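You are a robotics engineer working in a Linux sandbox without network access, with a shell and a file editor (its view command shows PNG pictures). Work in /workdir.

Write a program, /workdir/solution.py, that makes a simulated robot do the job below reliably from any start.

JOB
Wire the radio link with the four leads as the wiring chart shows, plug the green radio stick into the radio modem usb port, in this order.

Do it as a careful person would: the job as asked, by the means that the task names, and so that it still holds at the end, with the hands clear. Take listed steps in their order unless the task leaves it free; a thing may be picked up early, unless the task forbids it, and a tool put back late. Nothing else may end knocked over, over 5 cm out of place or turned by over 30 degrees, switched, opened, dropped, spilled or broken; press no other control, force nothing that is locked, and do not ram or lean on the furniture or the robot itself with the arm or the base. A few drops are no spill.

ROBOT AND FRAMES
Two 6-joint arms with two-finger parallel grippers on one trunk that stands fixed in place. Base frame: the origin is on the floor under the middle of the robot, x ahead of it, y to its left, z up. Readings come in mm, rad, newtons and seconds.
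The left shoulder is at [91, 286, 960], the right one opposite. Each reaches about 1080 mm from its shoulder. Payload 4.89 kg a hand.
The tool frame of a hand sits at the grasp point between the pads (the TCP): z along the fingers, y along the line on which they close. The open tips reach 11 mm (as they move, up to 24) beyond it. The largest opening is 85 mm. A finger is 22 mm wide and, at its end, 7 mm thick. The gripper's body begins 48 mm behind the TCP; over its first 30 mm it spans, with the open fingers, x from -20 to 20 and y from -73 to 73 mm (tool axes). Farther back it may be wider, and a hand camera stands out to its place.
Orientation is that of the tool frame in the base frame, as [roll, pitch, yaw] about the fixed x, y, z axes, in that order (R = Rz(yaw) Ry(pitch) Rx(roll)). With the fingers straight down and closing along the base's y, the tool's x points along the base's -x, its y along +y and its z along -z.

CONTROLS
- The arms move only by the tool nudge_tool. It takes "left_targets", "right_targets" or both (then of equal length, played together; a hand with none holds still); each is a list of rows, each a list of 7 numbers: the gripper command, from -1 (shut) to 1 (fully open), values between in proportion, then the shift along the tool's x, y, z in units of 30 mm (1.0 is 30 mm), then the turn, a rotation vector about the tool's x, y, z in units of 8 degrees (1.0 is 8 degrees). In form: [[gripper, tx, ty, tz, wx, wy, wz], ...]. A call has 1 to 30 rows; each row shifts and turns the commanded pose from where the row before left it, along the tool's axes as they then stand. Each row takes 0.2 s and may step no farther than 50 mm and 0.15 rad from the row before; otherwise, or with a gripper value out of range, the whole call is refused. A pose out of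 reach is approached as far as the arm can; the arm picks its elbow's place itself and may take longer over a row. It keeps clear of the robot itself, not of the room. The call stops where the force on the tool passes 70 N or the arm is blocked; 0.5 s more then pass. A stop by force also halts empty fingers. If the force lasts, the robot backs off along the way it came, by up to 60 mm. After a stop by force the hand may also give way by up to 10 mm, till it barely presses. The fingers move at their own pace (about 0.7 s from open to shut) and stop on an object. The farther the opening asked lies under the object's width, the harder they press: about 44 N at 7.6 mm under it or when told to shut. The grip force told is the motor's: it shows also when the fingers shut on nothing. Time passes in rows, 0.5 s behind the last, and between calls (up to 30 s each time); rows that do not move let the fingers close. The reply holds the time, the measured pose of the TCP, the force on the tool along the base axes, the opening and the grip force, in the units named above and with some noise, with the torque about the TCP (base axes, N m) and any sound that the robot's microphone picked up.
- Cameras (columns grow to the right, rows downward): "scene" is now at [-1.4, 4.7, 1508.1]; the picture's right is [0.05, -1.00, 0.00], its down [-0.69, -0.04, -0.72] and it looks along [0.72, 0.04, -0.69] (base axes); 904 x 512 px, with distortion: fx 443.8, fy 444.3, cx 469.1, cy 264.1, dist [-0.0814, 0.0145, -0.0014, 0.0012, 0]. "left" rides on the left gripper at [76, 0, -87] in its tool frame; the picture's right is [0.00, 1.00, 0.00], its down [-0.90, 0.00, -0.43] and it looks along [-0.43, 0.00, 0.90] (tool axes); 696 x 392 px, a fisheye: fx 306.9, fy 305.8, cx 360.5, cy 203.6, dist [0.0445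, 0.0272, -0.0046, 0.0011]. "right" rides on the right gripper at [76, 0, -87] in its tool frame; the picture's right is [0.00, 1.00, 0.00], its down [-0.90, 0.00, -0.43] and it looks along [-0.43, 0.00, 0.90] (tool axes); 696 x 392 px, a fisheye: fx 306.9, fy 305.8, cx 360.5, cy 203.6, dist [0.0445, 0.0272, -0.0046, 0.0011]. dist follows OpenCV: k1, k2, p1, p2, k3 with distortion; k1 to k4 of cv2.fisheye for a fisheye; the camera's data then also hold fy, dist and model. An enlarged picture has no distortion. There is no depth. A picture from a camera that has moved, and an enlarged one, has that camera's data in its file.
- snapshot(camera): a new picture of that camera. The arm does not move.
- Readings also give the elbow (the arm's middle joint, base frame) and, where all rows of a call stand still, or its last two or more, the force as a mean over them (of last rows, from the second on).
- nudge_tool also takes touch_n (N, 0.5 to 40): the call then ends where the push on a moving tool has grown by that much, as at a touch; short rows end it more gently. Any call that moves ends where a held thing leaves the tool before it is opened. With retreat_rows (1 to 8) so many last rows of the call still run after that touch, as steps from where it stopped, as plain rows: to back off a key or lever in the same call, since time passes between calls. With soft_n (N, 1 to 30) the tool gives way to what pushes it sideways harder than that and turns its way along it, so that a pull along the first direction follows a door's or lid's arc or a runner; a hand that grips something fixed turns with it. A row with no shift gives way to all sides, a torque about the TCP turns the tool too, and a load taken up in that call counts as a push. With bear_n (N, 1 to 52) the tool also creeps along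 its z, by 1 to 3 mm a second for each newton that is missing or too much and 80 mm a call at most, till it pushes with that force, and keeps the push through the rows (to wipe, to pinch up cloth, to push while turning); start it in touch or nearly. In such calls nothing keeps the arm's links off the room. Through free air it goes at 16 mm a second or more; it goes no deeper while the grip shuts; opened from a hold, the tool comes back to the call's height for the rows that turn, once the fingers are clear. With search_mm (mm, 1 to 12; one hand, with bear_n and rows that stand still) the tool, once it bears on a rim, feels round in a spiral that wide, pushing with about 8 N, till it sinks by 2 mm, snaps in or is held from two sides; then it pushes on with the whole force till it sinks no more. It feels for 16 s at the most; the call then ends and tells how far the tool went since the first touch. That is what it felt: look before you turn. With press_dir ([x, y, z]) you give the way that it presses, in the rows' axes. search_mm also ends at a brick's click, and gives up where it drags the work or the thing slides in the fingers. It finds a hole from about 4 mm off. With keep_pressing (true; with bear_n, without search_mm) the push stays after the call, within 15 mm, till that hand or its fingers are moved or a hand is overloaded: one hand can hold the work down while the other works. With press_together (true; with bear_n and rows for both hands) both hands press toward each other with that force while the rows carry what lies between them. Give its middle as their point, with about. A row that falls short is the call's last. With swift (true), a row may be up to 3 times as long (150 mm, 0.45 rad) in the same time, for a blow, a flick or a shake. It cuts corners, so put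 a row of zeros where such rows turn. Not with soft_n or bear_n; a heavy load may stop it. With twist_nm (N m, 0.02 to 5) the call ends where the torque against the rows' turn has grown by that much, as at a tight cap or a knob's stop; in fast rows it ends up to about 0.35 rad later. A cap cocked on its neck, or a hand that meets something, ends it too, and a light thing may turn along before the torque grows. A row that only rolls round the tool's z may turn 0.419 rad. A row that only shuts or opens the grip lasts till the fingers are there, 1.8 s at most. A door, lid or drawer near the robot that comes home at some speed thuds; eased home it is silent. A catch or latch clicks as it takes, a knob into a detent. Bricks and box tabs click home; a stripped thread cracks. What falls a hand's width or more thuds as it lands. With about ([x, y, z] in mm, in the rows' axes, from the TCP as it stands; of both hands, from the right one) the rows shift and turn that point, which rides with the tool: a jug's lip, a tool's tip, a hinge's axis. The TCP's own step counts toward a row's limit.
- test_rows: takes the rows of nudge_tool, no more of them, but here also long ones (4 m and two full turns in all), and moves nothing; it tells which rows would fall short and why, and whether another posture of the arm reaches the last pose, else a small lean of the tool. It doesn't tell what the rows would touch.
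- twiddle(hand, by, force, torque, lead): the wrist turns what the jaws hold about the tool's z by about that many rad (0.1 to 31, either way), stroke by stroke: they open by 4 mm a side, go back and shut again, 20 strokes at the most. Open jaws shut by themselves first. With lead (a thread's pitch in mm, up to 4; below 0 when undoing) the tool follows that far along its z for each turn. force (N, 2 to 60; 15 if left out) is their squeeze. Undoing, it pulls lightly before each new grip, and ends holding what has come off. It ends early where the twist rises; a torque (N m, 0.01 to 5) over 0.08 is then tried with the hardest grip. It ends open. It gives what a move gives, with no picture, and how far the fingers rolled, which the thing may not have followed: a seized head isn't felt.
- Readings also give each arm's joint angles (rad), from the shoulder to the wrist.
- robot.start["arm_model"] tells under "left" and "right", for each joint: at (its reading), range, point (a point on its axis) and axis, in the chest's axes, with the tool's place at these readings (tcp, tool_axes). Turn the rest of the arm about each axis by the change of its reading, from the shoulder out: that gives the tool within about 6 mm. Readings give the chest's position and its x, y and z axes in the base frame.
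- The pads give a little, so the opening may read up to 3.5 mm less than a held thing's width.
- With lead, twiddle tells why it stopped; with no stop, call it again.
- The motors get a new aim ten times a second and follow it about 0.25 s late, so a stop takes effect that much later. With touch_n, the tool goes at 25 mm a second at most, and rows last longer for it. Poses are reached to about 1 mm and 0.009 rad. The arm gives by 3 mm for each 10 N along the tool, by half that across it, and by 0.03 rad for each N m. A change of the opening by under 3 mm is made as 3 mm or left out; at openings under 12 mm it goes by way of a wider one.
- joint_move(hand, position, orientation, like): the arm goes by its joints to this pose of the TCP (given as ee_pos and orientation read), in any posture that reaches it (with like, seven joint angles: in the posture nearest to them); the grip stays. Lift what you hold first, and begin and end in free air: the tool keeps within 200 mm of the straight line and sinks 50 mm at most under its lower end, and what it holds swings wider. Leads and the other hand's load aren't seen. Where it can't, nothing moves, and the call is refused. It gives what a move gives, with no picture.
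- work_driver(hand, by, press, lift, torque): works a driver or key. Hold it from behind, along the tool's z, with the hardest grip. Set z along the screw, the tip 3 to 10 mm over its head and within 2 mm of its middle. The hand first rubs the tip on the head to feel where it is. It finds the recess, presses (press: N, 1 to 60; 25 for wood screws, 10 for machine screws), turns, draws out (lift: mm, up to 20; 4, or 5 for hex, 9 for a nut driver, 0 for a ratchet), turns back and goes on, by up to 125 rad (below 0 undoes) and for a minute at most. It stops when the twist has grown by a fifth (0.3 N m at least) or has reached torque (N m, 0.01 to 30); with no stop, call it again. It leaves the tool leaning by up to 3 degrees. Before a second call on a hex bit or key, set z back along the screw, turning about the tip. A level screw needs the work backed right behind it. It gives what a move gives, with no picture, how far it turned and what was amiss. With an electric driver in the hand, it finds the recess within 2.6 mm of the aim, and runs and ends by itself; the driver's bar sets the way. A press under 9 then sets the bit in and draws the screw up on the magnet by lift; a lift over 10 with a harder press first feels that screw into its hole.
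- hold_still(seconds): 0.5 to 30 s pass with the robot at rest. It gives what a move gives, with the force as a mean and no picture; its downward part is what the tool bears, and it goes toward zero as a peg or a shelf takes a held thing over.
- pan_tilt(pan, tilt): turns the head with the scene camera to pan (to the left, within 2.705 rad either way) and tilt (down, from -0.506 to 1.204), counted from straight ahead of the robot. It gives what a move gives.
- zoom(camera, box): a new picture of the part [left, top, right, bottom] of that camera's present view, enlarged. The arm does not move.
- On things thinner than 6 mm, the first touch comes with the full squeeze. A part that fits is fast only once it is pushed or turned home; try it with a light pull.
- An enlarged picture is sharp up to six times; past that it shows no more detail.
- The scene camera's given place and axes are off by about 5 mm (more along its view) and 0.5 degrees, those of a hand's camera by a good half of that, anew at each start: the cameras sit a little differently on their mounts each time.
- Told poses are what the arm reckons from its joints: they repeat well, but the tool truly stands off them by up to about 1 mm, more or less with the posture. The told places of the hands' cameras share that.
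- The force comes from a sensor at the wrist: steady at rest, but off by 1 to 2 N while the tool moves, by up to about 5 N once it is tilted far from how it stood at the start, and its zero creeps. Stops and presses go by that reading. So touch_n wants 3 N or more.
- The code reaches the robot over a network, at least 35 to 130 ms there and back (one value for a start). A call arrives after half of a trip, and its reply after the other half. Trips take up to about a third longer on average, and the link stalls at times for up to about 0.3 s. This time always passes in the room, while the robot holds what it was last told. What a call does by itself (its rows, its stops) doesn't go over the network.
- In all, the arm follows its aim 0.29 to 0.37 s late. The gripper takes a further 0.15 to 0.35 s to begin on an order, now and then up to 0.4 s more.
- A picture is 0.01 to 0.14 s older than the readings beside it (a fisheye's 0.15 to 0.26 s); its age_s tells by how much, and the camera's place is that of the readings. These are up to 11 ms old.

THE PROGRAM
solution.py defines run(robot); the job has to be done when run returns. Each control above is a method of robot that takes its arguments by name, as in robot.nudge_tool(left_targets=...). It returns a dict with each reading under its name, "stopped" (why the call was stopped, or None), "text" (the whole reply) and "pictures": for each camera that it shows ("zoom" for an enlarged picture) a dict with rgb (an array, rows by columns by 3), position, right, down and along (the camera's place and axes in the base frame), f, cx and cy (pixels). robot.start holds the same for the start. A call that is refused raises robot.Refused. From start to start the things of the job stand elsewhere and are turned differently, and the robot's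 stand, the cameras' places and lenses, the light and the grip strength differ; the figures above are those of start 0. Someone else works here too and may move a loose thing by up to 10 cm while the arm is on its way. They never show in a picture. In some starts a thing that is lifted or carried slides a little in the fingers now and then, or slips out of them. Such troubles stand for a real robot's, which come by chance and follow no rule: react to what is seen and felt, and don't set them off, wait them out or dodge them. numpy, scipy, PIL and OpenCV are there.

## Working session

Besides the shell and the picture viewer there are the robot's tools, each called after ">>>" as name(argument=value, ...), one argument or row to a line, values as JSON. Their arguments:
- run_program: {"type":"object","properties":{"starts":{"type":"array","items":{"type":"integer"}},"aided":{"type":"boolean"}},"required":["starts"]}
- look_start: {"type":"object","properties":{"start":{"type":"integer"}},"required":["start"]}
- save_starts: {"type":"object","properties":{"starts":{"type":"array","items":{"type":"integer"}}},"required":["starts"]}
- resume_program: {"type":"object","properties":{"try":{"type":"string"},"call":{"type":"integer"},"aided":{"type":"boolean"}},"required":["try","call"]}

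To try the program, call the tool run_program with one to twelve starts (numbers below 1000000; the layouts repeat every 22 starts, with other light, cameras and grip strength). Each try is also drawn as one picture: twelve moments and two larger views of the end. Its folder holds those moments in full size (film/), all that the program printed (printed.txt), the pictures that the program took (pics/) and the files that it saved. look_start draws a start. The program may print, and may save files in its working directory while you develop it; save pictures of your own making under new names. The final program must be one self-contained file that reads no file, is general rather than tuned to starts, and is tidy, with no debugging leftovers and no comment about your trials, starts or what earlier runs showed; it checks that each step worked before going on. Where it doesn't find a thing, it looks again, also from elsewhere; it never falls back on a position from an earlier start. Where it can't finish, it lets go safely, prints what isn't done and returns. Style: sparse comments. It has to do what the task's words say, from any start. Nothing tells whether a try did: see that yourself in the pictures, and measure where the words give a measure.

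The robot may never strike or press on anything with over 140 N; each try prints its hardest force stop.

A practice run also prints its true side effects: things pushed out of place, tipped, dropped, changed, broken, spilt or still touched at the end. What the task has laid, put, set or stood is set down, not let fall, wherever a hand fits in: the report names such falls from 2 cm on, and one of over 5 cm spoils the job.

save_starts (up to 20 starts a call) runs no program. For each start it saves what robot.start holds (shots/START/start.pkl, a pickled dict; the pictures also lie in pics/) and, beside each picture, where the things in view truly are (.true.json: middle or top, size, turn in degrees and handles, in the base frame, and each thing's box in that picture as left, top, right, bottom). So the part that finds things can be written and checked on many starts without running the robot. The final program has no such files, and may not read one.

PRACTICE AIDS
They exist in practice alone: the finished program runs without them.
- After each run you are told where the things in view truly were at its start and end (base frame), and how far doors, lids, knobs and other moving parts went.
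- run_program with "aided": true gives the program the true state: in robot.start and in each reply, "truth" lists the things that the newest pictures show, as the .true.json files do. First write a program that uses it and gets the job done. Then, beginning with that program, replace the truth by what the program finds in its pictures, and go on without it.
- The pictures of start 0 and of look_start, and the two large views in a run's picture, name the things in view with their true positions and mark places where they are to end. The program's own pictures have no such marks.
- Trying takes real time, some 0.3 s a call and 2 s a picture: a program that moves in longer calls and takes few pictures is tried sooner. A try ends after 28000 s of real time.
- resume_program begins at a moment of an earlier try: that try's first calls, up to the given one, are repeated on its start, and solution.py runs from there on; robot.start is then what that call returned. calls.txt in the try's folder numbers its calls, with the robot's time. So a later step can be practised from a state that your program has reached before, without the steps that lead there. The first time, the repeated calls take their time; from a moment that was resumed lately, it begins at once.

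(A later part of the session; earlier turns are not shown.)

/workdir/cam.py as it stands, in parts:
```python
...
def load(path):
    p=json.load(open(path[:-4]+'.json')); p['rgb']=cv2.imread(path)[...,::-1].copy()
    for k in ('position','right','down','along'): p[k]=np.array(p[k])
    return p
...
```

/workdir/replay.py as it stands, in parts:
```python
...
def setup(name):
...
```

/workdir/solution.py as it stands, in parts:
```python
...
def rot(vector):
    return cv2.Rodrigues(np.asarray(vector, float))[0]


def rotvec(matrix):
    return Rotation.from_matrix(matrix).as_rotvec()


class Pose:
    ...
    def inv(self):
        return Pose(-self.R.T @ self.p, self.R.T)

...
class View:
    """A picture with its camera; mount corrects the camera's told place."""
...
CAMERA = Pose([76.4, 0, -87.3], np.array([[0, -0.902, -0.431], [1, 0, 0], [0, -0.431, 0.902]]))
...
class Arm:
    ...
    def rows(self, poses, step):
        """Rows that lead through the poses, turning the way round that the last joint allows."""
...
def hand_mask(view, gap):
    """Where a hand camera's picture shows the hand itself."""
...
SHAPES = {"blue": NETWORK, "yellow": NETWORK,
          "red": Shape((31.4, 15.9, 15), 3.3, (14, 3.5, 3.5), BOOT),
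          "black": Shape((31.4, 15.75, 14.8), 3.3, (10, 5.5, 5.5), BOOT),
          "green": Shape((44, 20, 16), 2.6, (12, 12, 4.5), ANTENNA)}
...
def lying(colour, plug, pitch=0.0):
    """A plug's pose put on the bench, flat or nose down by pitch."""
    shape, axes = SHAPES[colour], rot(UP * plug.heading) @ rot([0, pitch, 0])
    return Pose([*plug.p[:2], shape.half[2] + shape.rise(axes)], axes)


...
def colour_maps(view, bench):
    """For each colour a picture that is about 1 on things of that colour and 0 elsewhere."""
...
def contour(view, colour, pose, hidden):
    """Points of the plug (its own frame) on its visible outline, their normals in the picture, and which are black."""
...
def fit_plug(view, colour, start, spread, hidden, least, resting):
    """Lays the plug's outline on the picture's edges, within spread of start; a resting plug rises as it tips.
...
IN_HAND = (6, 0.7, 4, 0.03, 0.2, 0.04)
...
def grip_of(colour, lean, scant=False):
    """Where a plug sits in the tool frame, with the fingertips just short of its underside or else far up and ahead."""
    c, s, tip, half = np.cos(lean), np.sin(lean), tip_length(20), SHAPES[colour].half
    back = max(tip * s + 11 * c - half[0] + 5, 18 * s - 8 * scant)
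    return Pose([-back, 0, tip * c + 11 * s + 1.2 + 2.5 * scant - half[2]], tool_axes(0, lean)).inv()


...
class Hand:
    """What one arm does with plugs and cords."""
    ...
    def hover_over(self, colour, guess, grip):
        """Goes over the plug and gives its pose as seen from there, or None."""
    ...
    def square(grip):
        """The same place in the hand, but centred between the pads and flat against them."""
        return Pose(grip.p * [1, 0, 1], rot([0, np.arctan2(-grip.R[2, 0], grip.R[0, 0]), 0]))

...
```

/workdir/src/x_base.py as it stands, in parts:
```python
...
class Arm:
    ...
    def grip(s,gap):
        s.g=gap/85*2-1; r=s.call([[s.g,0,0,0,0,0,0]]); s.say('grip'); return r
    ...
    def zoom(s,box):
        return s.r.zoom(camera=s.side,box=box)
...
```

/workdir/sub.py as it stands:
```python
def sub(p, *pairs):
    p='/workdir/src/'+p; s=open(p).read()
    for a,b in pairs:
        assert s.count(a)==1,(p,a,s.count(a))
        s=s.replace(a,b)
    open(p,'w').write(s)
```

View /workdir/v/b.png

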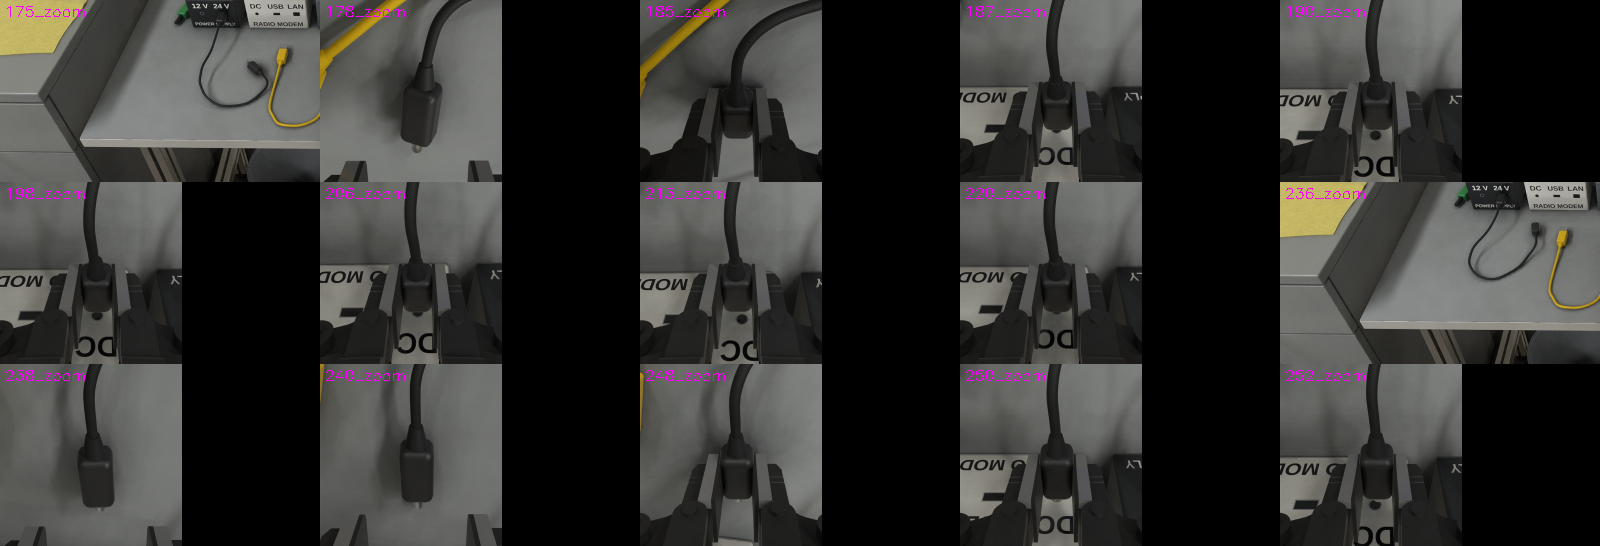

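View /workdir/v/a.png

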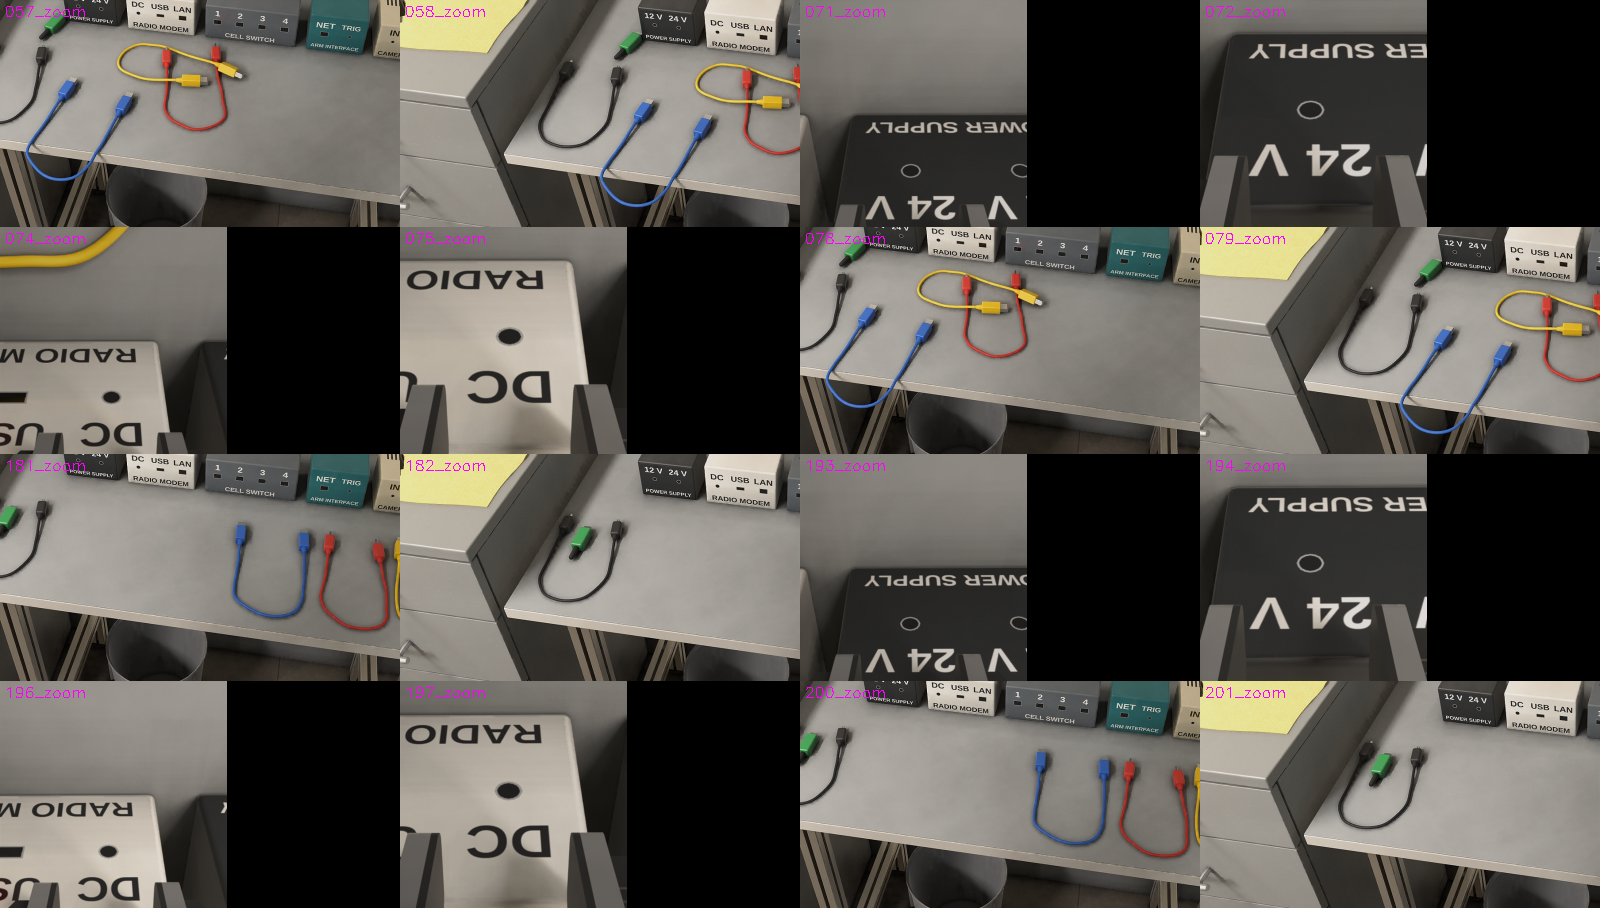

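```bash
cd /workdir && sed -n 470,720p solution.py
```

```text
def hand_mask(view, gap):
    """Where a hand camera's picture shows the hand itself."""
    mask = np.zeros(view.rgb.shape[:2], np.uint8)
    tool = view.told * CAMERA.inv()
    for part in finger_parts(gap):
        fill_hull(mask, view.project(tool(part.reshape(-1, 3))))
    return mask


def finger_offset(view, tool):
    """How far to the side a hand camera's data put the middle between the open fingers."""
    ys = np.arange(-350, 351) * 0.2
    faces, _ = view.sample(tool(FINGER_MIDDLE + grid(0, ys, np.arange(-15, 13, 0.5))))
    edges = abs(ndimage.gaussian_filter1d(np.log(faces.mean(-1) + 8), 1.5, axis=0, order=1))
    edges = np.median(edges, axis=1) * (abs(ys) > 36)
    return (np.convolve(edges, edges)[640:761].argmax() - 60) * 0.1


CORD_LENGTH, CORD_RADIUS = 340.0, 2.4


def rings(*stations):
    """Points on a round thing along x, given as pairs (x, radius)."""
    turn = np.arange(16) * np.pi / 8
    return np.concatenate([np.c_[np.full(16, x), r * np.cos(turn), r * np.sin(turn)] for x, r in stations])


class Shape:
    """A plug in its own frame: the origin in the middle of its body, x towards its nose."""

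    def __init__(self, body, rounding, nose, tail):
        self.half, self.rounding = np.array(body) / 2, rounding
        front = self.half[0]
        self.tip, self.end = front + nose[0], -front - tail[-1][0]
        ball = np.array([v for v in itertools.product((-1, 0, 1), repeat=3) if any(v)], float)
        ball *= rounding / np.linalg.norm(ball, axis=1, keepdims=True)
        self.body = (corners(rounding - self.half, self.half - rounding)[:, None] + ball).reshape(-1, 3)
        self.nose = corners((front, -nose[1] / 2, -nose[2] / 2), (self.tip, nose[1] / 2, nose[2] / 2))
        self.tail = rings(*[(-front - x, radius) for x, radius in tail])
        self.cord = rings((self.end + 1, CORD_RADIUS), (self.end - 9, CORD_RADIUS))

    def rise(self, axes):
        """How much higher its middle lies when it is tipped or rolled on to an edge."""
        return (self.half - self.rounding) @ (np.hypot(axes[2], 0.02) - [0.02, 0.02, 1])


BOOT, ANTENNA = ((0, 5.2), (10.2, 3.05)), ((0, 4.5), (22.6, 4.5), (24, 3))
NETWORK = Shape((31.7, 16, 15), 1.6, (13, 12, 8), BOOT)
SHAPES = {"blue": NETWORK, "yellow": NETWORK,
          "red": Shape((31.4, 15.9, 15), 3.3, (14, 3.5, 3.5), BOOT),
          "black": Shape((31.4, 15.75, 14.8), 3.3, (10, 5.5, 5.5), BOOT),
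          "green": Shape((44, 20, 16), 2.6, (12, 12, 4.5), ANTENNA)}
LEADS = ("black", "yellow", "blue", "red")


def seat(colour, port):
    return Pose(PORTS[port][0] - [SHAPES[colour].half[0], 0, 0])


def lying(colour, plug, pitch=0.0):
    """A plug's pose put on the bench, flat or nose down by pitch."""
    shape, axes = SHAPES[colour], rot(UP * plug.heading) @ rot([0, pitch, 0])
    return Pose([*plug.p[:2], shape.half[2] + shape.rise(axes)], axes)


def tints(image):
    """From a logarithmic picture, for each colour one that rises by about 1 from the bench to that colour."""
    r, g, b = np.moveaxis(image, -1, 0)
    return {"blue": (b - np.maximum(r, g)) / 0.42, "red": (r - np.maximum(g, b)) / 0.85,
            "yellow": (np.minimum(r, g) - b) / 0.8, "green": (g - np.maximum(r, b)) / 0.5,
            "black": -np.maximum(np.maximum(r, g), b)}


def colour_maps(view, bench):
    """For each colour a picture that is about 1 on things of that colour and 0 elsewhere."""
    scale = view.focal[0] * max(-view.pose.R[2, 2], 0.4) / (view.pose.p[2] - bench.p[2])
    image = log_colour(view.rgb, float(np.clip(0.25 * scale, 0.6, 1.3)))
    top = grid(np.arange(BENCH_FRONT, 150, 4), np.arange(BENCH_RIGHT, BENCH_LEFT, 4), 0)
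    values, seen = view.sample(bench(top), image)
    seen &= ~behind_devices(bench.inv()(view.pose.p), top)
    values = values[seen] if seen.sum() > 30 else image.reshape(-1, 3)
    tint = values - values.mean(1, keepdims=True)
    grey = np.linalg.norm(tint - np.median(tint, axis=0), axis=1) < 0.15
    maps = tints(image - np.float32(np.median(values[grey] if grey.any() else values, axis=0)))
    dark = maps.pop("black")
    small = cv2.resize(dark, None, fx=min(1, 0.5 / scale), fy=min(1, 0.5 / scale), interpolation=cv2.INTER_AREA)
    around = cv2.morphologyEx(small, cv2.MORPH_OPEN, disc(11))
    around = cv2.resize(cv2.GaussianBlur(np.maximum(around, -0.15), (0, 0), 2), dark.shape[::-1])
    maps["black"] = (dark - around - 0.4) / 0.5 - 2 * np.clip(np.max(list(maps.values()), axis=0) - 0.3, 0, 1)
    return {name: np.clip(value, 0, 1.3).astype(np.float32) for name, value in maps.items()}


def behind_devices(eye, points):
    """Which points of the bench frame are hidden from eye by a device."""
    hidden = np.zeros(points.shape[:-1], bool)
    way = np.where(abs(points - eye) < 1e-6, 1e-6, points - eye)
    for low, high in np.array(DEVICE_BOXES):
        a, b = (low - 2 - eye) / way, (high + 2 - eye) / way
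        hidden |= np.minimum(a, b).max(-1) < np.minimum(np.maximum(a, b).min(-1), 1)
    return hidden


class Plan:
    """Colour maps of the bench top as seen from above, in cells of 1 mm."""

    def __init__(self, low, high):
        self.low = np.array(low, float)
        self.points = grid(np.arange(low[0], high[0]), np.arange(low[1], high[1]), 0)
        self.source = np.full(self.points.shape[:2], -1)
        self.high = {name: np.zeros(self.source.shape, np.float32) for name in SHAPES}
        self.flat = {name: np.zeros(self.source.shape, np.float32) for name in SHAPES}
        self.eyes = []

    def add(self, view, bench, hidden, radius=np.inf):
        """Enters what the view shows within radius of the point under the camera."""
        maps, eye = colour_maps(view, bench), bench.inv()(view.pose.p)
        for layer, height in ((self.flat, 2.5), (self.high, 7.5)):
            points = self.points + UP * height
            covered, seen = view.sample(bench(points), hidden)
            seen &= (covered == 0) & ~behind_devices(eye, points)
            seen &= np.linalg.norm((points - eye)[..., :2], axis=-1) < radius
            for name in layer:
                layer[name][seen] = view.sample(bench(points), maps[name])[0][seen]
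            x, y = self.points[..., 0], self.points[..., 1]
            layer["black"][(x < BENCH_FRONT + 2) | (y < BENCH_RIGHT + 2) | (y > BENCH_LEFT - 4)
                           | (x > -3) & (y > ROW_RIGHT - 3) & (y < ROW_LEFT + 3)] = 0
        self.source[seen] = len(self.eyes)
        self.eyes.append(eye)

    def read(self, layer, points):
        return ndimage.map_coordinates(layer, np.moveaxis(points[..., :2] - self.low, -1, 0), order=1, mode="nearest")

    def outline(self, colour, at, heading, size=45):
        """Weights that favour the plug's own outline and disfavour a band around it."""
        shape, frame = SHAPES[colour], Pose.level([*at, 7.5], heading)
        inner, spared = (np.zeros((2 * size + 1,) * 2, np.uint8) for _ in range(2))
        tails = [] if colour == "green" else [(inner, shape.tail), (inner, shape.cord)]
        stub = rings((shape.end, 3), (shape.end - 18, 9))
        eye = self.eyes[int(self.read(self.source, at[None])[0])]
        for mask, part in [(inner, shape.body), (spared, stub), (spared, shape.nose), *tails]:
            ray = frame(part) - eye
            flat = eye + ray * ((7.5 - eye[2]) / ray[:, 2:])
            fill_hull(mask, flat[:, 1::-1] - at[::-1] + size)
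        band = (cv2.dilate(inner, np.ones((9, 9), np.uint8)) > 0) & (inner == 0) & (spared == 0)
        core = cv2.erode(inner, np.ones((3, 3), np.uint8))
        return np.float32(core / max(core.sum(), 1) - band / band.sum()), inner

    def black_fit(self, image, plug, fit):
        """Shadows are as dark as a black plug, so it also has to be solid, end a cord and not be the stick's antenna."""
        def strip(layer, back, front, half, off_bench=0.0):
            points = plug(grid(np.arange(back, front), np.arange(-half, half + 1), 0))
            return np.where(points[..., 0] < BENCH_FRONT + 2, off_bench, np.minimum(self.read(layer, points), 1))

        ahead, behind = (strip(self.high["black"], *zone, 0.7).max(1) for zone in ((20, 42, 10), (-56, -32, 12)))
        green = strip(self.high["green"], -36, -14, 12).max(1)
        doubt = 0.11 * (ahead.min() + ahead.mean()) + 0.3 * (1 - behind.mean()) + 0.25 * green.mean()
        return (fit + strip(image, -13, 14, 6).mean()) / 2 - doubt

    def find(self, colour, count):
        """Up to count plugs of a colour as (fit, pose in the bench frame), the clearest first."""
        pad = 60
        image = np.pad(np.minimum(self.high[colour], 1), pad)
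        if colour == "black":
            others = np.uint8(np.max([self.high[name] for name in SHAPES if name != colour], axis=0) > 0.5)
            shade = cv2.dilate(cv2.morphologyEx(others, cv2.MORPH_OPEN, disc(5)), disc(11))
            image *= np.pad(1 - np.float32(0.5) * shade, pad, constant_values=1)
        cords = np.pad(cv2.dilate(np.minimum(self.high["black" if colour == "green" else colour], 1), disc(4)), pad)
        blobs, found = cv2.GaussianBlur(image, (0, 0), 5), []
        for _ in range(count + 4):
            i, j = np.unravel_index(blobs.argmax(), blobs.shape)
            if blobs[i, j] < 0.4:
                break
            at, best = self.low + [i - pad, j - pad], None
            for heading in np.radians(np.arange(0, 360, 10)):
                weights, inner = self.outline(colour, at, heading)
                match = cv2.matchTemplate(image[i - 55:i + 56, j - 55:j + 56], weights, cv2.TM_CCORR)
                a, b = np.unravel_index(match.argmax(), match.shape)
                fit = rank = match[a, b]
                behind = [i + a - 10, j + b - 10] - np.outer(np.arange(32, 46), unit(heading)[:2])
                rank += 0.2 * ndimage.map_coordinates(cords, behind.T, order=1).mean()
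                if best is None or rank > best[0]:
                    best = rank, fit, heading, i + a - 10, j + b - 10, inner
            _, fit, heading, a, b, inner = best
            cv2.circle(blobs, (int(j), int(i)), 11, 0, -1)
            if fit > 0.35:
                plug = Pose.level([*(self.low + [a - pad, b - pad]), SHAPES[colour].half[2]], heading)
                found.append((self.black_fit(image[pad:, pad:], plug, fit) if colour == "black" else fit, plug))
                for layer in (image, blobs):
                    layer[a - 45:a + 46, b - 45:b + 46] *= 1 - cv2.dilate(inner, np.ones((3, 3), np.uint8))
        return sorted(found, key=lambda f: -f[0])[:count]

    def cord(self, colour, plugs):
        """The middle line of the cord between two plugs, or as far as it shows from one, in steps of 5 mm."""
        own = cv2.GaussianBlur(np.minimum(self.flat[colour], 1), (0, 0), 1.2)
        others = cv2.dilate(np.max([self.flat[name] for name in LEADS if name != colour], axis=0), disc(2))
        crossing = (others > 0.5) & (cv2.dilate(own, disc(7)) > 0.5)
        cost = 1 + 25 * np.clip(1 - own / 0.8, 0, 1) ** 2 * np.where(crossing, 0.35, 1)
        if colour == "black":  # beside the other cords lie their shadows, and over the floor it doesn't show
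            cost = np.where(self.points[..., 0] < BENCH_FRONT + 2, 4, cost + 2 * (cv2.dilate(others, disc(6)) > 0.5))
        ends = [plug([SHAPES[colour].end, 0, 0])[:2] for plug in plugs]
        path = cheapest_path(cost[::2, ::2], (ends - self.low + 1) / 2, 0.52 * CORD_LENGTH) * 2.0 + self.low
        return resample(ndimage.gaussian_filter1d(resample(path, 1), 4, axis=0, mode="nearest"), 5)


def contour(view, colour, pose, hidden):
    """Points of the plug (its own frame) on its visible outline, their normals in the picture, and which are black."""
    shape = SHAPES[colour]
    parts = [shape.body, shape.tail]
    covers = {"green": [], "black": [shape.cord, shape.nose]}.get(colour, [shape.cord])
    scale = view.focal[0] / np.linalg.norm(pose.p - view.pose.p)
    hulls = [cv2.convexHull(np.float32(view.project(pose(part)))) for part in parts + covers]
    found = [np.zeros((0, 6))]
    for k, part in enumerate(parts):
        pixels = view.project(pose(part))
        ring = cv2.convexHull(np.float32(pixels), returnPoints=False).ravel()
        lengths = np.r_[0, np.cumsum(np.linalg.norm(pixels[np.roll(ring, -1)] - pixels[ring], axis=1))]
        for s in np.arange(0, lengths[-1], 0.8 * scale):
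            n = np.searchsorted(lengths, s, "right") - 1
            a, b, w = ring[n], ring[(n + 1) % len(ring)], (s - lengths[n]) / (lengths[n + 1] - lengths[n])
            pixel, edge = pixels[a] * (1 - w) + pixels[b] * w, pixels[b] - pixels[a]
            normal = np.array([edge[1], -edge[0]]) / np.linalg.norm(edge)
            normal *= np.sign(normal @ (pixel - pixels.mean(0)))
            beside = pixel + normal * scale
            if view.inside(beside) and not hidden[int(beside[1]), int(beside[0])] and all(
                    cv2.pointPolygonTest(h, tuple(map(float, pixel)), True) < -0.7 * scale
                    for m, h in enumerate(hulls) if m != k):
                found.append(np.r_[part[a] * (1 - w) + part[b] * w, normal, colour == "black" or colour == "green" and k])
    found = np.vstack(found)
    return found[:, :3], found[:, 3:5], found[:, 5:] > 0, scale


def edge_lines(view, images, colour, pose, hidden, reach):
    """The outline's points and normals, and how sharp an edge lies at each step (mm) along the normals."""
    points, normals, black, scale = contour(view, colour, pose, hidden)
    steps = np.arange(-round(reach * 10), round(reach * 10) + 1) * 0.1
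    line = view.project(pose(points))[:, None] + steps[:, None] * scale * normals[:, None]
    tint, shade = (ndimage.map_coordinates(images[name], [line[..., 1], line[..., 0]], order=1, mode="nearest")
                   for name in (colour, "black"))
    values = np.where(black, -np.exp(-shade) / np.exp(-shade).mean(1, keepdims=True), tint)
    blur = max(2.0, 7 / scale)
    fall = -3.5 * blur * ndimage.gaussian_filter1d(values, blur, axis=1, order=1, mode="nearest")
    return points, normals / scale, steps, np.where(black, np.maximum(fall, -0.5 * fall) / 0.3, fall / 0.5)


def back_to_front(view, image, colour, pose):
    """A lead's plug has much the same outline both ways round, but only its cord's end has its colour."""
    ends = grid(SHAPES[colour].half[0] + np.arange(7, 14), (-1, 0, 1), 1)
    nose, tail = (view.sample(pose(ends * [way, 1, 1]), image)[0].mean() for way in (1, -1))
    return nose > tail
```

```bash
cd /workdir && sed -n 776,880p solution.py; sed -n 1425,1464p solution.py; ls; ls src; cat build.sh
```

```text
class Cell:
    """The robot at its bench. Poses are in the bench frame unless they come from an arm."""

    def __init__(self, robot):
        self.robot = robot
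        self.arms = {side: Arm(robot, side) for side in ("left", "right")}
        self.pictures = dict(robot.start["pictures"])
        self.mounts = {camera: np.zeros(6) for camera in self.pictures}
        self.offsets = {side: finger_offset(View(self.pictures[side]), arm.pose) for side, arm in self.arms.items()}
        self.sightings, self.homes, self.bench = [], {}, None
        self.plugged = {}

    def where(self, arm):
        return self.bench.inv() * arm.pose

    def reach(self, arm, tool):
        """Millimetres to spare when the arm holds its hand there."""
        spare, _, _, links = arm.posture(self.bench * tool)
        links = self.bench.inv()(links)
        return min(spare, 90 - links[:, 0].max(), clearance(links[3:]) - 45)

    def room(self, arm, tools, gap):
        """The least distance of the hand from the devices and the furniture; negative if it is out of reach."""
        if not all(self.reach(arm, tool) > 8 for tool in tools):
            return -np.inf
        return min(clearance(tool(hand_points(gap))) for tool in tools)

    def move(self, arm, *tools, **options):
        arm.move(*(self.bench * tool for tool in tools), **options)

    def travel(self, arm, goal):
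        """Takes the empty hand to goal over everything that is on the bench, with the other one at home."""
        for other in self.arms.values():
            if other is not arm:
                self.go_home(other)
        self.hop(arm, goal)

    def hop(self, arm, goal):
        start, points = self.where(arm), hand_points(round(arm.opening))
        turn = rotvec(start.R.T @ goal.R)
        floor = min(start.p[2], goal.p[2], 70) if np.linalg.norm(goal.p - start.p) < 120 else 90
        for height in (floor, 130, 170, 240):
            a, b = (Pose([*p.p[:2], max(p.p[2], height)], p.R) for p in (start, goal))
            way = [Pose(a.p + (b.p - a.p) * t, a.R @ rot(turn * t)) for t in np.linspace(0, 1, 25)]
            room = [clearance(p(points)) for p in way]
            if min(room) >= min(15, room[0] - 1, room[-1] - 1):
                break
        self.move(arm, a, b, goal)

    def go_home(self, arm):
        home = self.homes[arm.side]
        if np.linalg.norm(arm.pose.p - home.p) > 10:
            try:
                self.hop(arm, self.bench.inv() * home)
            except Trouble:
                arm.follow([arm.pose.shifted(UP * max(170 - self.where(arm).p[2], 10))])
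                arm.jump(home)

    def find_home(self, arm):
        """A place for the hand that leaves the bench in the scene camera's view and the arm off the wall."""
        for azimuth in np.radians(np.arange(30, -41, -5)) * (1 if arm.side == "left" else -1):
            home = Pose(arm.base + 370 * unit(azimuth) + arm.offset * unit(azimuth + np.pi / 2) + 170 * UP,
                        tool_axes(azimuth, 0))
            if self.bench.inv()(arm.posture(home)[3])[:, 0].max() < 70:
                break
        return home

    def look(self, camera, points=None):
        """A new picture, enlarged to just show the points if there are any."""
        if points is None:
            self.pictures[camera] = self.robot.snapshot(camera=camera)["pictures"][camera]
            return View(self.pictures[camera], self.mounts[camera])
        whole = View(self.pictures[camera], self.mounts[camera])
        if camera in self.arms:
            whole.pose = (self.arms[camera].pose * CAMERA).varied(self.mounts[camera])
        pixels, size = whole.project(self.bench(points)), whole.rgb.shape[1::-1]
        low = np.clip(pixels.min(0), 0, np.subtract(size, 40))
        high = np.clip(pixels.max(0), low + 39, np.subtract(size, 1))
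        reply = self.robot.zoom(camera=camera, box=[int(v) for v in (*low, *high)])
        return View(reply["pictures"]["zoom"], self.mounts[camera])

    def note_ports(self, camera, view):
        """Improves the bench's place and the camera's mount by the ports in the view."""
        names = [name for name, (point, _, _) in PORTS.items()
                 if camera == "scene" or np.linalg.norm(self.bench(point) - view.pose.p) < 330]
        known = any(camera == sighting[0] for sighting in self.sightings)
        reach, depths = (8, (-5, 0, 5)) if known else (30, range(-20, 21, 5))
        pixels = find_ports(view, self.bench, reach, names, (0,) if camera == "scene" else depths) if names else {}
        # Only all the ports of a device together rule out a slip by one port.
        if len(pixels) >= 2 if known else any(all(port[0] in pixels for port in device[3]) for device in DEVICES[1:3]):
            self.sightings.append((camera, view, pixels))
            self.bench, mounts, _ = fit_bench(self.bench, self.sightings, self.offsets)
            self.mounts.update(mounts)

    def scene_views(self):
        for arm in self.arms.values():
            self.go_home(arm)
        return [self.look("scene", corners((BENCH_FRONT - 80, y, 0), (20, y + 320, PORT_HEIGHT + 15)))
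                for y in np.linspace(BENCH_RIGHT - 10, BENCH_LEFT - 310, 3)]

    def plugged_mask(self, view):
        mask = np.zeros(view.rgb.shape[:2], np.uint8)
        for port in self.plugged:
            fill_hull(mask, view.project(self.bench(PORTS[port][0] + corners((-45, -12, -11), (0, 12, 11)))))
        return mask
        self.sought.add(colour)
        self.unsure += [step for step in self.missing() if step[0] == colour]
        raise Trouble(f"a {colour} plug is nowhere to be seen")

    def loops(self):
        return np.concatenate([np.zeros((0, 3))] + [loop_discs(WIRING[c]) for c in LEADS if not self.open_ports(c)])

    def hands_for(self, colour, port):
        tool = seat(colour, port) * grip_of(colour, LEANS[0]).inv()
        return sorted(self.hands, key=lambda hand: -self.cell.reach(hand.arm, tool))

    def taking(self, colour, plug, port, opening):
        """The room, the hand and the grip of the plainest way of taking a plug to a port, else of the roomiest."""
        cell, width, best = self.cell, round(2 * SHAPES[colour].half[1]), (-np.inf, None, None)
        hands = self.hands_for(colour, port)
        for skew, scant, lean, hand in itertools.product(SKEWS, (False, True), LEANS, hands):
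            grip, held = grip_of(colour, lean, scant), plug * Pose.level([0, 0, 0], skew)
            tools = [pose * grip.inv() for pose in (held, *carrying(colour, held, port), seat(colour, port))]
            room = cell.room(hand.arm, tools[:2], opening)
            if room > best[0] + 0.5:
                room = min(room, cell.room(hand.arm, tools[2:], width + 11) + 3)
            if room > best[0] + 0.5:
                best = room, hand, tools[0].inv() * plug
            if best[0] > 6:
                break
        return best

    def drawing(self, colour, plug, opening):
        """A hand, its opening, the plug's place at it and a stroke (plug's axes) that takes it towards the open, or None.

        The hand is rolled away from what stands near. Such a grip is too crooked for plugging in.
        """
        for far, roll, skew, lean, hand in itertools.product((25, 10), ROLLS, SKEWS, LEANS, self.hands):
            stroke = plug.R.T @ [-far, np.clip(open_lane(plug) - plug.p[1], -far, far), 0]
            held = Pose(UP * abs(roll) * (opening / 2 + 7.5), rot([roll, 0, 0]) @ rot(UP * skew))
            grip = grip_of(colour, lean) * held.inv()
            if self.cell.room(hand.arm, sliding(plug, grip, stroke), opening) > far / 10 + 1.5:
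                return hand, opening, grip, stroke
        return None

__pycache__
benches.pkl
build.sh
calib.pkl
cam.py
final.py
lg.sh
lib.py
lib_old.py
lv.sh
mkres.sh
mont.py
old
ov.py
pics
pushes.py
replay.py
revive.py
runs
seq.py
shots
solution.py
src
start0
stash.py
sub.py
t2.py
t_104.py
t_104b.py
t_ant.py
t_ba.py
t_ba2.py
t_black.py
t_cache.py
t_calib.py
t_checks.py
t_close.py
t_cross.py
t_cs.py
t_dir.py
t_dir2.py
t_feat.py
t_find.py
t_fit.py
t_guess.py
t_hand.py
t_inhand.py
t_lane.py
t_lay.py
t_lift.py
t_over.py
t_pinch.py
t_pitch.py
t_plan.py
t_rank.py
t_shape.py
t_skew.py
t_skew2.py
t_stick.py
t_stick2.py
t_stick3.py
t_stick4.py
t_stick5.py
t_stick6.py
t_survey.py
t_survey2.py
t_tmp.py
transfers.pkl
v
a_geom.py
b_bench.py
c_arm.py
d_hand.py
e_plugs.py
f_cell.py
g_leads.py
h_hand.py
i_job.py
x_base.py
x_close.py
x_drag.py
x_fault.py
x_flip.py
x_hand.py
x_hang.py
x_rel.py
x_roll.py
x_rows.py
x_script.py
x_slots.py
x_stick.py
x_survey.py
x_t.py
x_var.py
z_trace.py
#!/bin/bash
# usage: build.sh [main file]  -> solution.py (with tracing) and lib.py (for offline use)
cd /workdir
cat src/[a-w]_*.py > /tmp/body.py
cat /tmp/body.py src/z_trace.py > lib.py
cat /tmp/body.py src/z_trace.py $1 > solution.py
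python3 -m py_compile solution.py
```

```bash
cd /workdir && ./build.sh && cp old/final_046.py solution.py && cat > t_grips.py <<'E'
# all grasps of tidy runs: hover fit, in-hand fit, number of in-hand pictures
import sys,glob,os,pickle
from multiprocessing import Pool
import replay; from replay import *
lib.trace=lambda *a: None
def grasps(name):
    job,plan,scenes=setup(name+'$'); c=job.cell
    files=sorted(glob.glob(f'runs/{name}/pics/*zoom.png'),key=lambda f:int(os.path.basename(f).split('_')[0]))
    import json
    seq=[]
    for f in files:
        d=json.load(open(f[:-3]+'json'))
        if d['position'][2]>1400: seq.append((f,None)); continue
        pic=load(f); v=View(pic); seq.append((f,c.bench.inv()*v.told*CAMERA.inv()))
    out=[]
    for k in range(1,len(seq)):
        (f0,t0),(f1,t1)=seq[k-1],seq[k]
        if t0 is None or t1 is None or t1.p[2]>22 or not 30<t0.p[2]-t1.p[2]<60: continue
        n=0
        while k+n<len(seq) and seq[k+n][1] is not None and seq[k+n][1].p[2]<50: n+=1
        out.append((f0,f1,t1,n))
    return job,out
def one(name):
    job,gs=grasps(name); c=job.cell; rows=[]
    for f0,f1,t1,n in gs:
        best=None
        heading=np.arctan2(-t1.R[0,1],t1.R[1,1]); lean=np.arccos(-t1.R[2,2])
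        v=View(load(f1)); side=min(('left','right'),key=lambda s:0)  # which camera: by its focal ratio is unknown, try both
        for side in ('left','right'):
            hand=[h for h in job.hands if h.arm.side==side][0]
            maps=colour_maps(View(load(f0),c.mounts[side]),c.bench); m={k:a[a.shape[0]//3:-a.shape[0]//3,a.shape[1]*2//5:-a.shape[1]*2//5].mean() for k,a in maps.items()}
            colour=max((k for k in m if k!='black'),key=m.get); colour=colour if m[colour]>0.3 else 'black'
            guess=t1*grip_of(colour,lean); guess=lying(colour,guess)
            c.look=lambda cam,pts=None: View(load(f0),c.mounts[side]); c.travel=lambda *a:None
            hand.arm.reply=dict(hand.arm.reply) if hasattr(hand.arm,'reply') else None
            type(hand.arm).gap=property(lambda s:GAP[0],lambda s,v:None); GAP[0]=38
            raw=[]; of=Hand.fit
            def spy(self,*a,**k): r=of(self,*a,**k); raw.append(r); return r
            Hand.fit=spy
            try: plug=hand.hover_over(colour,guess,grip_of(colour,lean))
            finally: Hand.fit=of
            if plug is None: continue
            off=abs((t1.inv()*plug).p[1])
            if best is None or off<best[0]: best=off,side,colour,plug,raw[0],hand
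        if best is None: rows.append((name,os.path.basename(f1)[:3],None)); continue
        _,side,colour,plug,raw,hand=best
        GAP[0]=2*SHAPES[colour].half[1]; grip=Hand.square(t1.inv()*plug)
        view=View(load(f1),c.mounts[side]); hidden=hand_mask(view,GAP[0])
        least=0.8*len(contour(view,colour,c.bench*t1*grip,hidden)[0])
        res=[]
        for pitch in (0,0.2,-0.2):
            p,s=fit_plug(view,colour,c.bench*t1*grip*Pose([0,0,0],rot([0,pitch,0])),IN_HAND,hidden,least,False)
            d=grip.inv()*Hand.square((c.bench*t1).inv()*p); res.append((s,d.p[0],d.p[2],rotvec(d.R)[1]))
        rows.append((name,os.path.basename(f1)[:3],colour,side,n,np.arcsin(raw.R[2,1]),-np.arcsin(raw.R[2,0]),res,f0,f1,t1,plug))
    return rows
GAP=[38]
if __name__=='__main__':
    names=[os.path.basename(r) for p in sys.argv[1:] for r in sorted(glob.glob(f'runs/{p}*'))]
    with Pool(os.cpu_count()) as p: rows=[r for rs in p.map(one,names) for r in rs]
    pickle.dump(rows,open('grips.pkl','wb'))
E
nproc; time python3 t_grips.py 046 043 040 039 2>&1 | tail -20
```

```text
2
real	4m20.663s
user	8m17.397s
sys	0m8.703s
```

```bash
cd /workdir && cat > t_grips2.py <<'E'
import pickle,numpy as np, lib
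rows=pickle.load(open('grips.pkl','rb'))
print(len(rows),'none',[r[:2] for r in rows if r[2] is None])
rows=[r for r in rows if r[2]]
for col in ('black','yellow','blue','red','green'):
    a=np.array([r[7][0] for r in rows if r[2]==col]); print(col,len(a),'median',np.median(a,0).round(3),'p5',np.percentile(a,5,0).round(3),'p95',np.percentile(a,95,0).round(3))
for r in rows:
    s,dx,dz,dp=r[7][0]
    if r[4]>3 or r[4]<3 or abs(r[5])>0.15 or abs(dp)>0.07 or abs(r[6])>0.05 or max(x[0] for x in r[7])>s+0.05:
        print(r[0][:3]+r[0][9:],r[1],r[2],'n',r[4],'roll %.2f pitch %.2f'%r[5:7],' | '.join('%.2f dx%.1f dz%.1f dp%.2f'%x for x in r[7]))
E
python3 t_grips2.py
```

```text
0 none []
numpy/_core/fromnumeric.py:3860: RuntimeWarning: Mean of empty slice.
  return _methods._mean(a, axis=axis, dtype=dtype,
numpy/_core/_methods.py:144: RuntimeWarning: invalid value encountered in scalar divide
  ret = ret.dtype.type(ret / rcount)
Traceback (most recent call last):
  File "/workdir/t_grips2.py", line 6, in <module>
    a=np.array([r[7][0] for r in rows if r[2]==col]); print(col,len(a),'median',np.median(a,0).round(3),'p5',np.percentile(a,5,0).round(3),'p95',np.percentile(a,95,0).round(3))
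                                                                                                             ~~~~~~~~~~~~~^^^^^^^
IndexError: index -1 is out of bounds for axis 0 with size 0
```

```bash
cd /workdir && cat cam.py | head -30; grep -n "class View" -A22 lib.py; cat > t_tmp.py <<'E'
from t_grips import *
job,plan,scenes=setup('046_start147$'); c=job.cell
for n in (152,159,162,164,178,185,187):
    v=View(load(f'runs/046_start147/pics/{n}_zoom.png')); print(n,(c.bench.inv()*v.told*CAMERA.inv()).p.round(1))
E
python3 t_tmp.py
```

```text
import numpy as np, cv2, json, glob
def load(path):
    p=json.load(open(path[:-4]+'.json')); p['rgb']=cv2.imread(path)[...,::-1].copy()
    for k in ('position','right','down','along'): p[k]=np.array(p[k])
    return p
def pic(run,n):
    return load(glob.glob(f'runs/{run}*/pics/{n:03d}_*.png')[0])
def axes(p):
    u,_,v=np.linalg.svd(np.array([p['right'],p['down'],p['along']],float)); return u@v
def project(p,P):
    q=(np.asarray(P,float)-p['position'])@axes(p).T
    x,y,z=q[...,0],q[...,1],q[...,2]; m=p.get('model')
    if m=='fisheye':
        r=np.hypot(x,y)+1e-9; t=np.arctan2(r,z); k=p['dist']; t2=t*t
        s=t*(1+t2*(k[0]+t2*(k[1]+t2*(k[2]+t2*k[3]))))/r; a,b=x*s,y*s
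    else:
        z=np.maximum(z,1e-6); a,b=x/z,y/z
        if m:
            k1,k2,p1,p2,k3=p['dist']; r2=a*a+b*b; s=1+r2*(k1+r2*(k2+r2*k3))
            a,b=a*s+2*p1*a*b+p2*(r2+2*a*a),b*s+p1*(r2+2*b*b)+2*p2*a*b
    return np.stack([p['f']*a+p['cx'],p.get('fy',p['f'])*b+p['cy']],-1)
def ray(p,uv):
    uv=np.array(uv,float).reshape(-1,1,2); K=np.array([[p['f'],0,p['cx']],[0,p.get('fy',p['f']),p['cy']],[0,0,1]]); m=p.get('model')
    if m=='fisheye': n=cv2.fisheye.undistortPoints(uv,K,np.array(p['dist']))
    else: n=cv2.undistortPoints(uv,K,np.array(p['dist'],float) if m else None)
    n=n.reshape(-1,2); d=np.c_[n,np.ones(len(n))]@axes(p)
    return np.squeeze(d/np.linalg.norm(d,axis=1,keepdims=True))
def hit(p,uv,axis,val):
    d=ray(p,uv); return p['position']+d*((val-p['position'][axis])/d[...,axis])[...,None]
def ortho(p,o,u,v,w,h):
63:class View:
64-    """A picture with its camera; mount corrects the camera's told place."""
65-
66-    def __init__(self, picture, mount=np.zeros(6)):
67-        self.rgb = np.asarray(picture["rgb"])
68-        u, _, v = np.linalg.svd(np.column_stack([picture[k] for k in ("right", "down", "along")]))
69-        self.told = Pose(picture["position"], u @ v)
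70-        self.pose = self.told.varied(mount)
71-        self.focal = np.array([picture["f"], picture.get("fy", picture["f"])])
72-        self.centre = np.array([picture["cx"], picture["cy"]])
73-        self.model = picture.get("model")
74-        self.dist = picture.get("dist")
75-
76-    def project(self, points, pose=None):
77-        x, y, z = np.moveaxis((pose or self.pose).inv()(points), -1, 0)
78-        if self.model == "fisheye":
79-            r = np.hypot(x, y) + 1e-9
80-            t = np.arctan2(r, z)
81-            s = t * np.polyval([*self.dist[3::-1], 1], t * t) / r
82-            a, b = x * s, y * s
83-        else:
84-            z = np.maximum(z, 1e-3)
85-            a, b = np.clip(x / z, -9, 9), np.clip(y / z, -9, 9)
152 [-117.1  366.4   72. ]
159 [-114.7  367.2   26.8]
162 [-46.3 336.6  72. ]
164 [-36.1 336.9  60.1]
178 [-132.8  249.4   71.2]
185 [-134.9  250.8   26.2]
187 [-47.9 267.9  70.1]
```

```bash
cd /workdir && python3 - <<'E'
from sub import sub
sub('t_grips.py',("t1.p[2]>22","t1.p[2]>38"),("seq[k+n][1].p[2]<50","seq[k+n][1].p[2]<85"))
E
time python3 t_grips.py 046_start147 2>&1 | tail; python3 t_grips2.py
```

```text
0 none []Traceback (most recent call last):
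  File "<stdin>", line 2, in <module>
  File "/workdir/sub.py", line 2, in sub
    p='/workdir/src/'+p; s=open(p).read()
                           ~~~~^^^
FileNotFoundError: [Errno 2] No such file or directory: '/workdir/src/t_grips.py'

real	0m15.768s
user	0m15.353s
sys	0m0.320s
numpy/_core/fromnumeric.py:3860: RuntimeWarning: Mean of empty slice.
  return _methods._mean(a, axis=axis, dtype=dtype,
numpy/_core/_methods.py:144: RuntimeWarning: invalid value encountered in scalar divide
  ret = ret.dtype.type(ret / rcount)
Traceback (most recent call last):
  File "/workdir/t_grips2.py", line 6, in <module>
    a=np.array([r[7][0] for r in rows if r[2]==col]); print(col,len(a),'median',np.median(a,0).round(3),'p5',np.percentile(a,5,0).round(3),'p95',np.percentile(a,95,0).round(3))
                                                                                                             ~~~~~~~~~~~~~^^^^^^^
IndexError: index -1 is out of bounds for axis 0 with size 0
```

```bash
cd /workdir && sed -i 's/t1.p\[2\]>22/t1.p[2]>38/; s/seq\[k+n\]\[1\].p\[2\]<50/seq[k+n][1].p[2]<85/' t_grips.py && export OMP_NUM_THREADS=1 OPENBLAS_NUM_THREADS=1 && time python3 t_grips.py 046_start147 2>&1 | tail -5; python3 t_grips2.py 2>&1 | tail -20
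```

```text
10 none []
black 3 median [ 1.     0.673 -0.101  0.01 ] p5 [ 0.915  0.439 -0.374 -0.012] p95 [1.    3.241 0.411 0.129]
yellow 2 median [ 1.     0.533 -0.506 -0.004] p5 [ 1.     0.234 -0.539 -0.005] p95 [ 1.     0.832 -0.473 -0.002]
blue 2 median [ 1.    -0.228 -0.089 -0.004] p5 [ 1.    -0.247 -0.233 -0.005] p95 [ 1.    -0.21   0.055 -0.003]
red 2 median [ 1.     0.288 -0.212  0.001] p5 [ 1.     0.201 -0.295 -0.003] p95 [ 1.     0.375 -0.129  0.005]
green 1 median [ 0.86   1.191 -1.667 -0.052] p5 [ 0.86   1.191 -1.667 -0.052] p95 [ 0.86   1.191 -1.667 -0.052]
046147 185 black n 11 roll 0.40 pitch -0.01 0.91 dx3.5 dz0.5 dp0.14 | 0.95 dx2.7 dz1.1 dp0.16 | 0.43 dx-0.0 dz-0.5 dp-0.16
046147 248 black n 3 roll 0.00 pitch 0.12 1.00 dx0.4 dz-0.1 dp0.01 | 1.00 dx-0.6 dz0.8 dp0.03 | 1.00 dx1.2 dz-0.9 dp-0.02
046147 504 green n 3 roll 0.00 pitch -0.00 0.86 dx1.2 dz-1.7 dp-0.05 | 0.88 dx0.9 dz-1.0 dp-0.02 | 0.92 dx1.4 dz-1.8 dp-0.06
real	0m24.259s
user	0m23.416s
sys	0m0.384s
```

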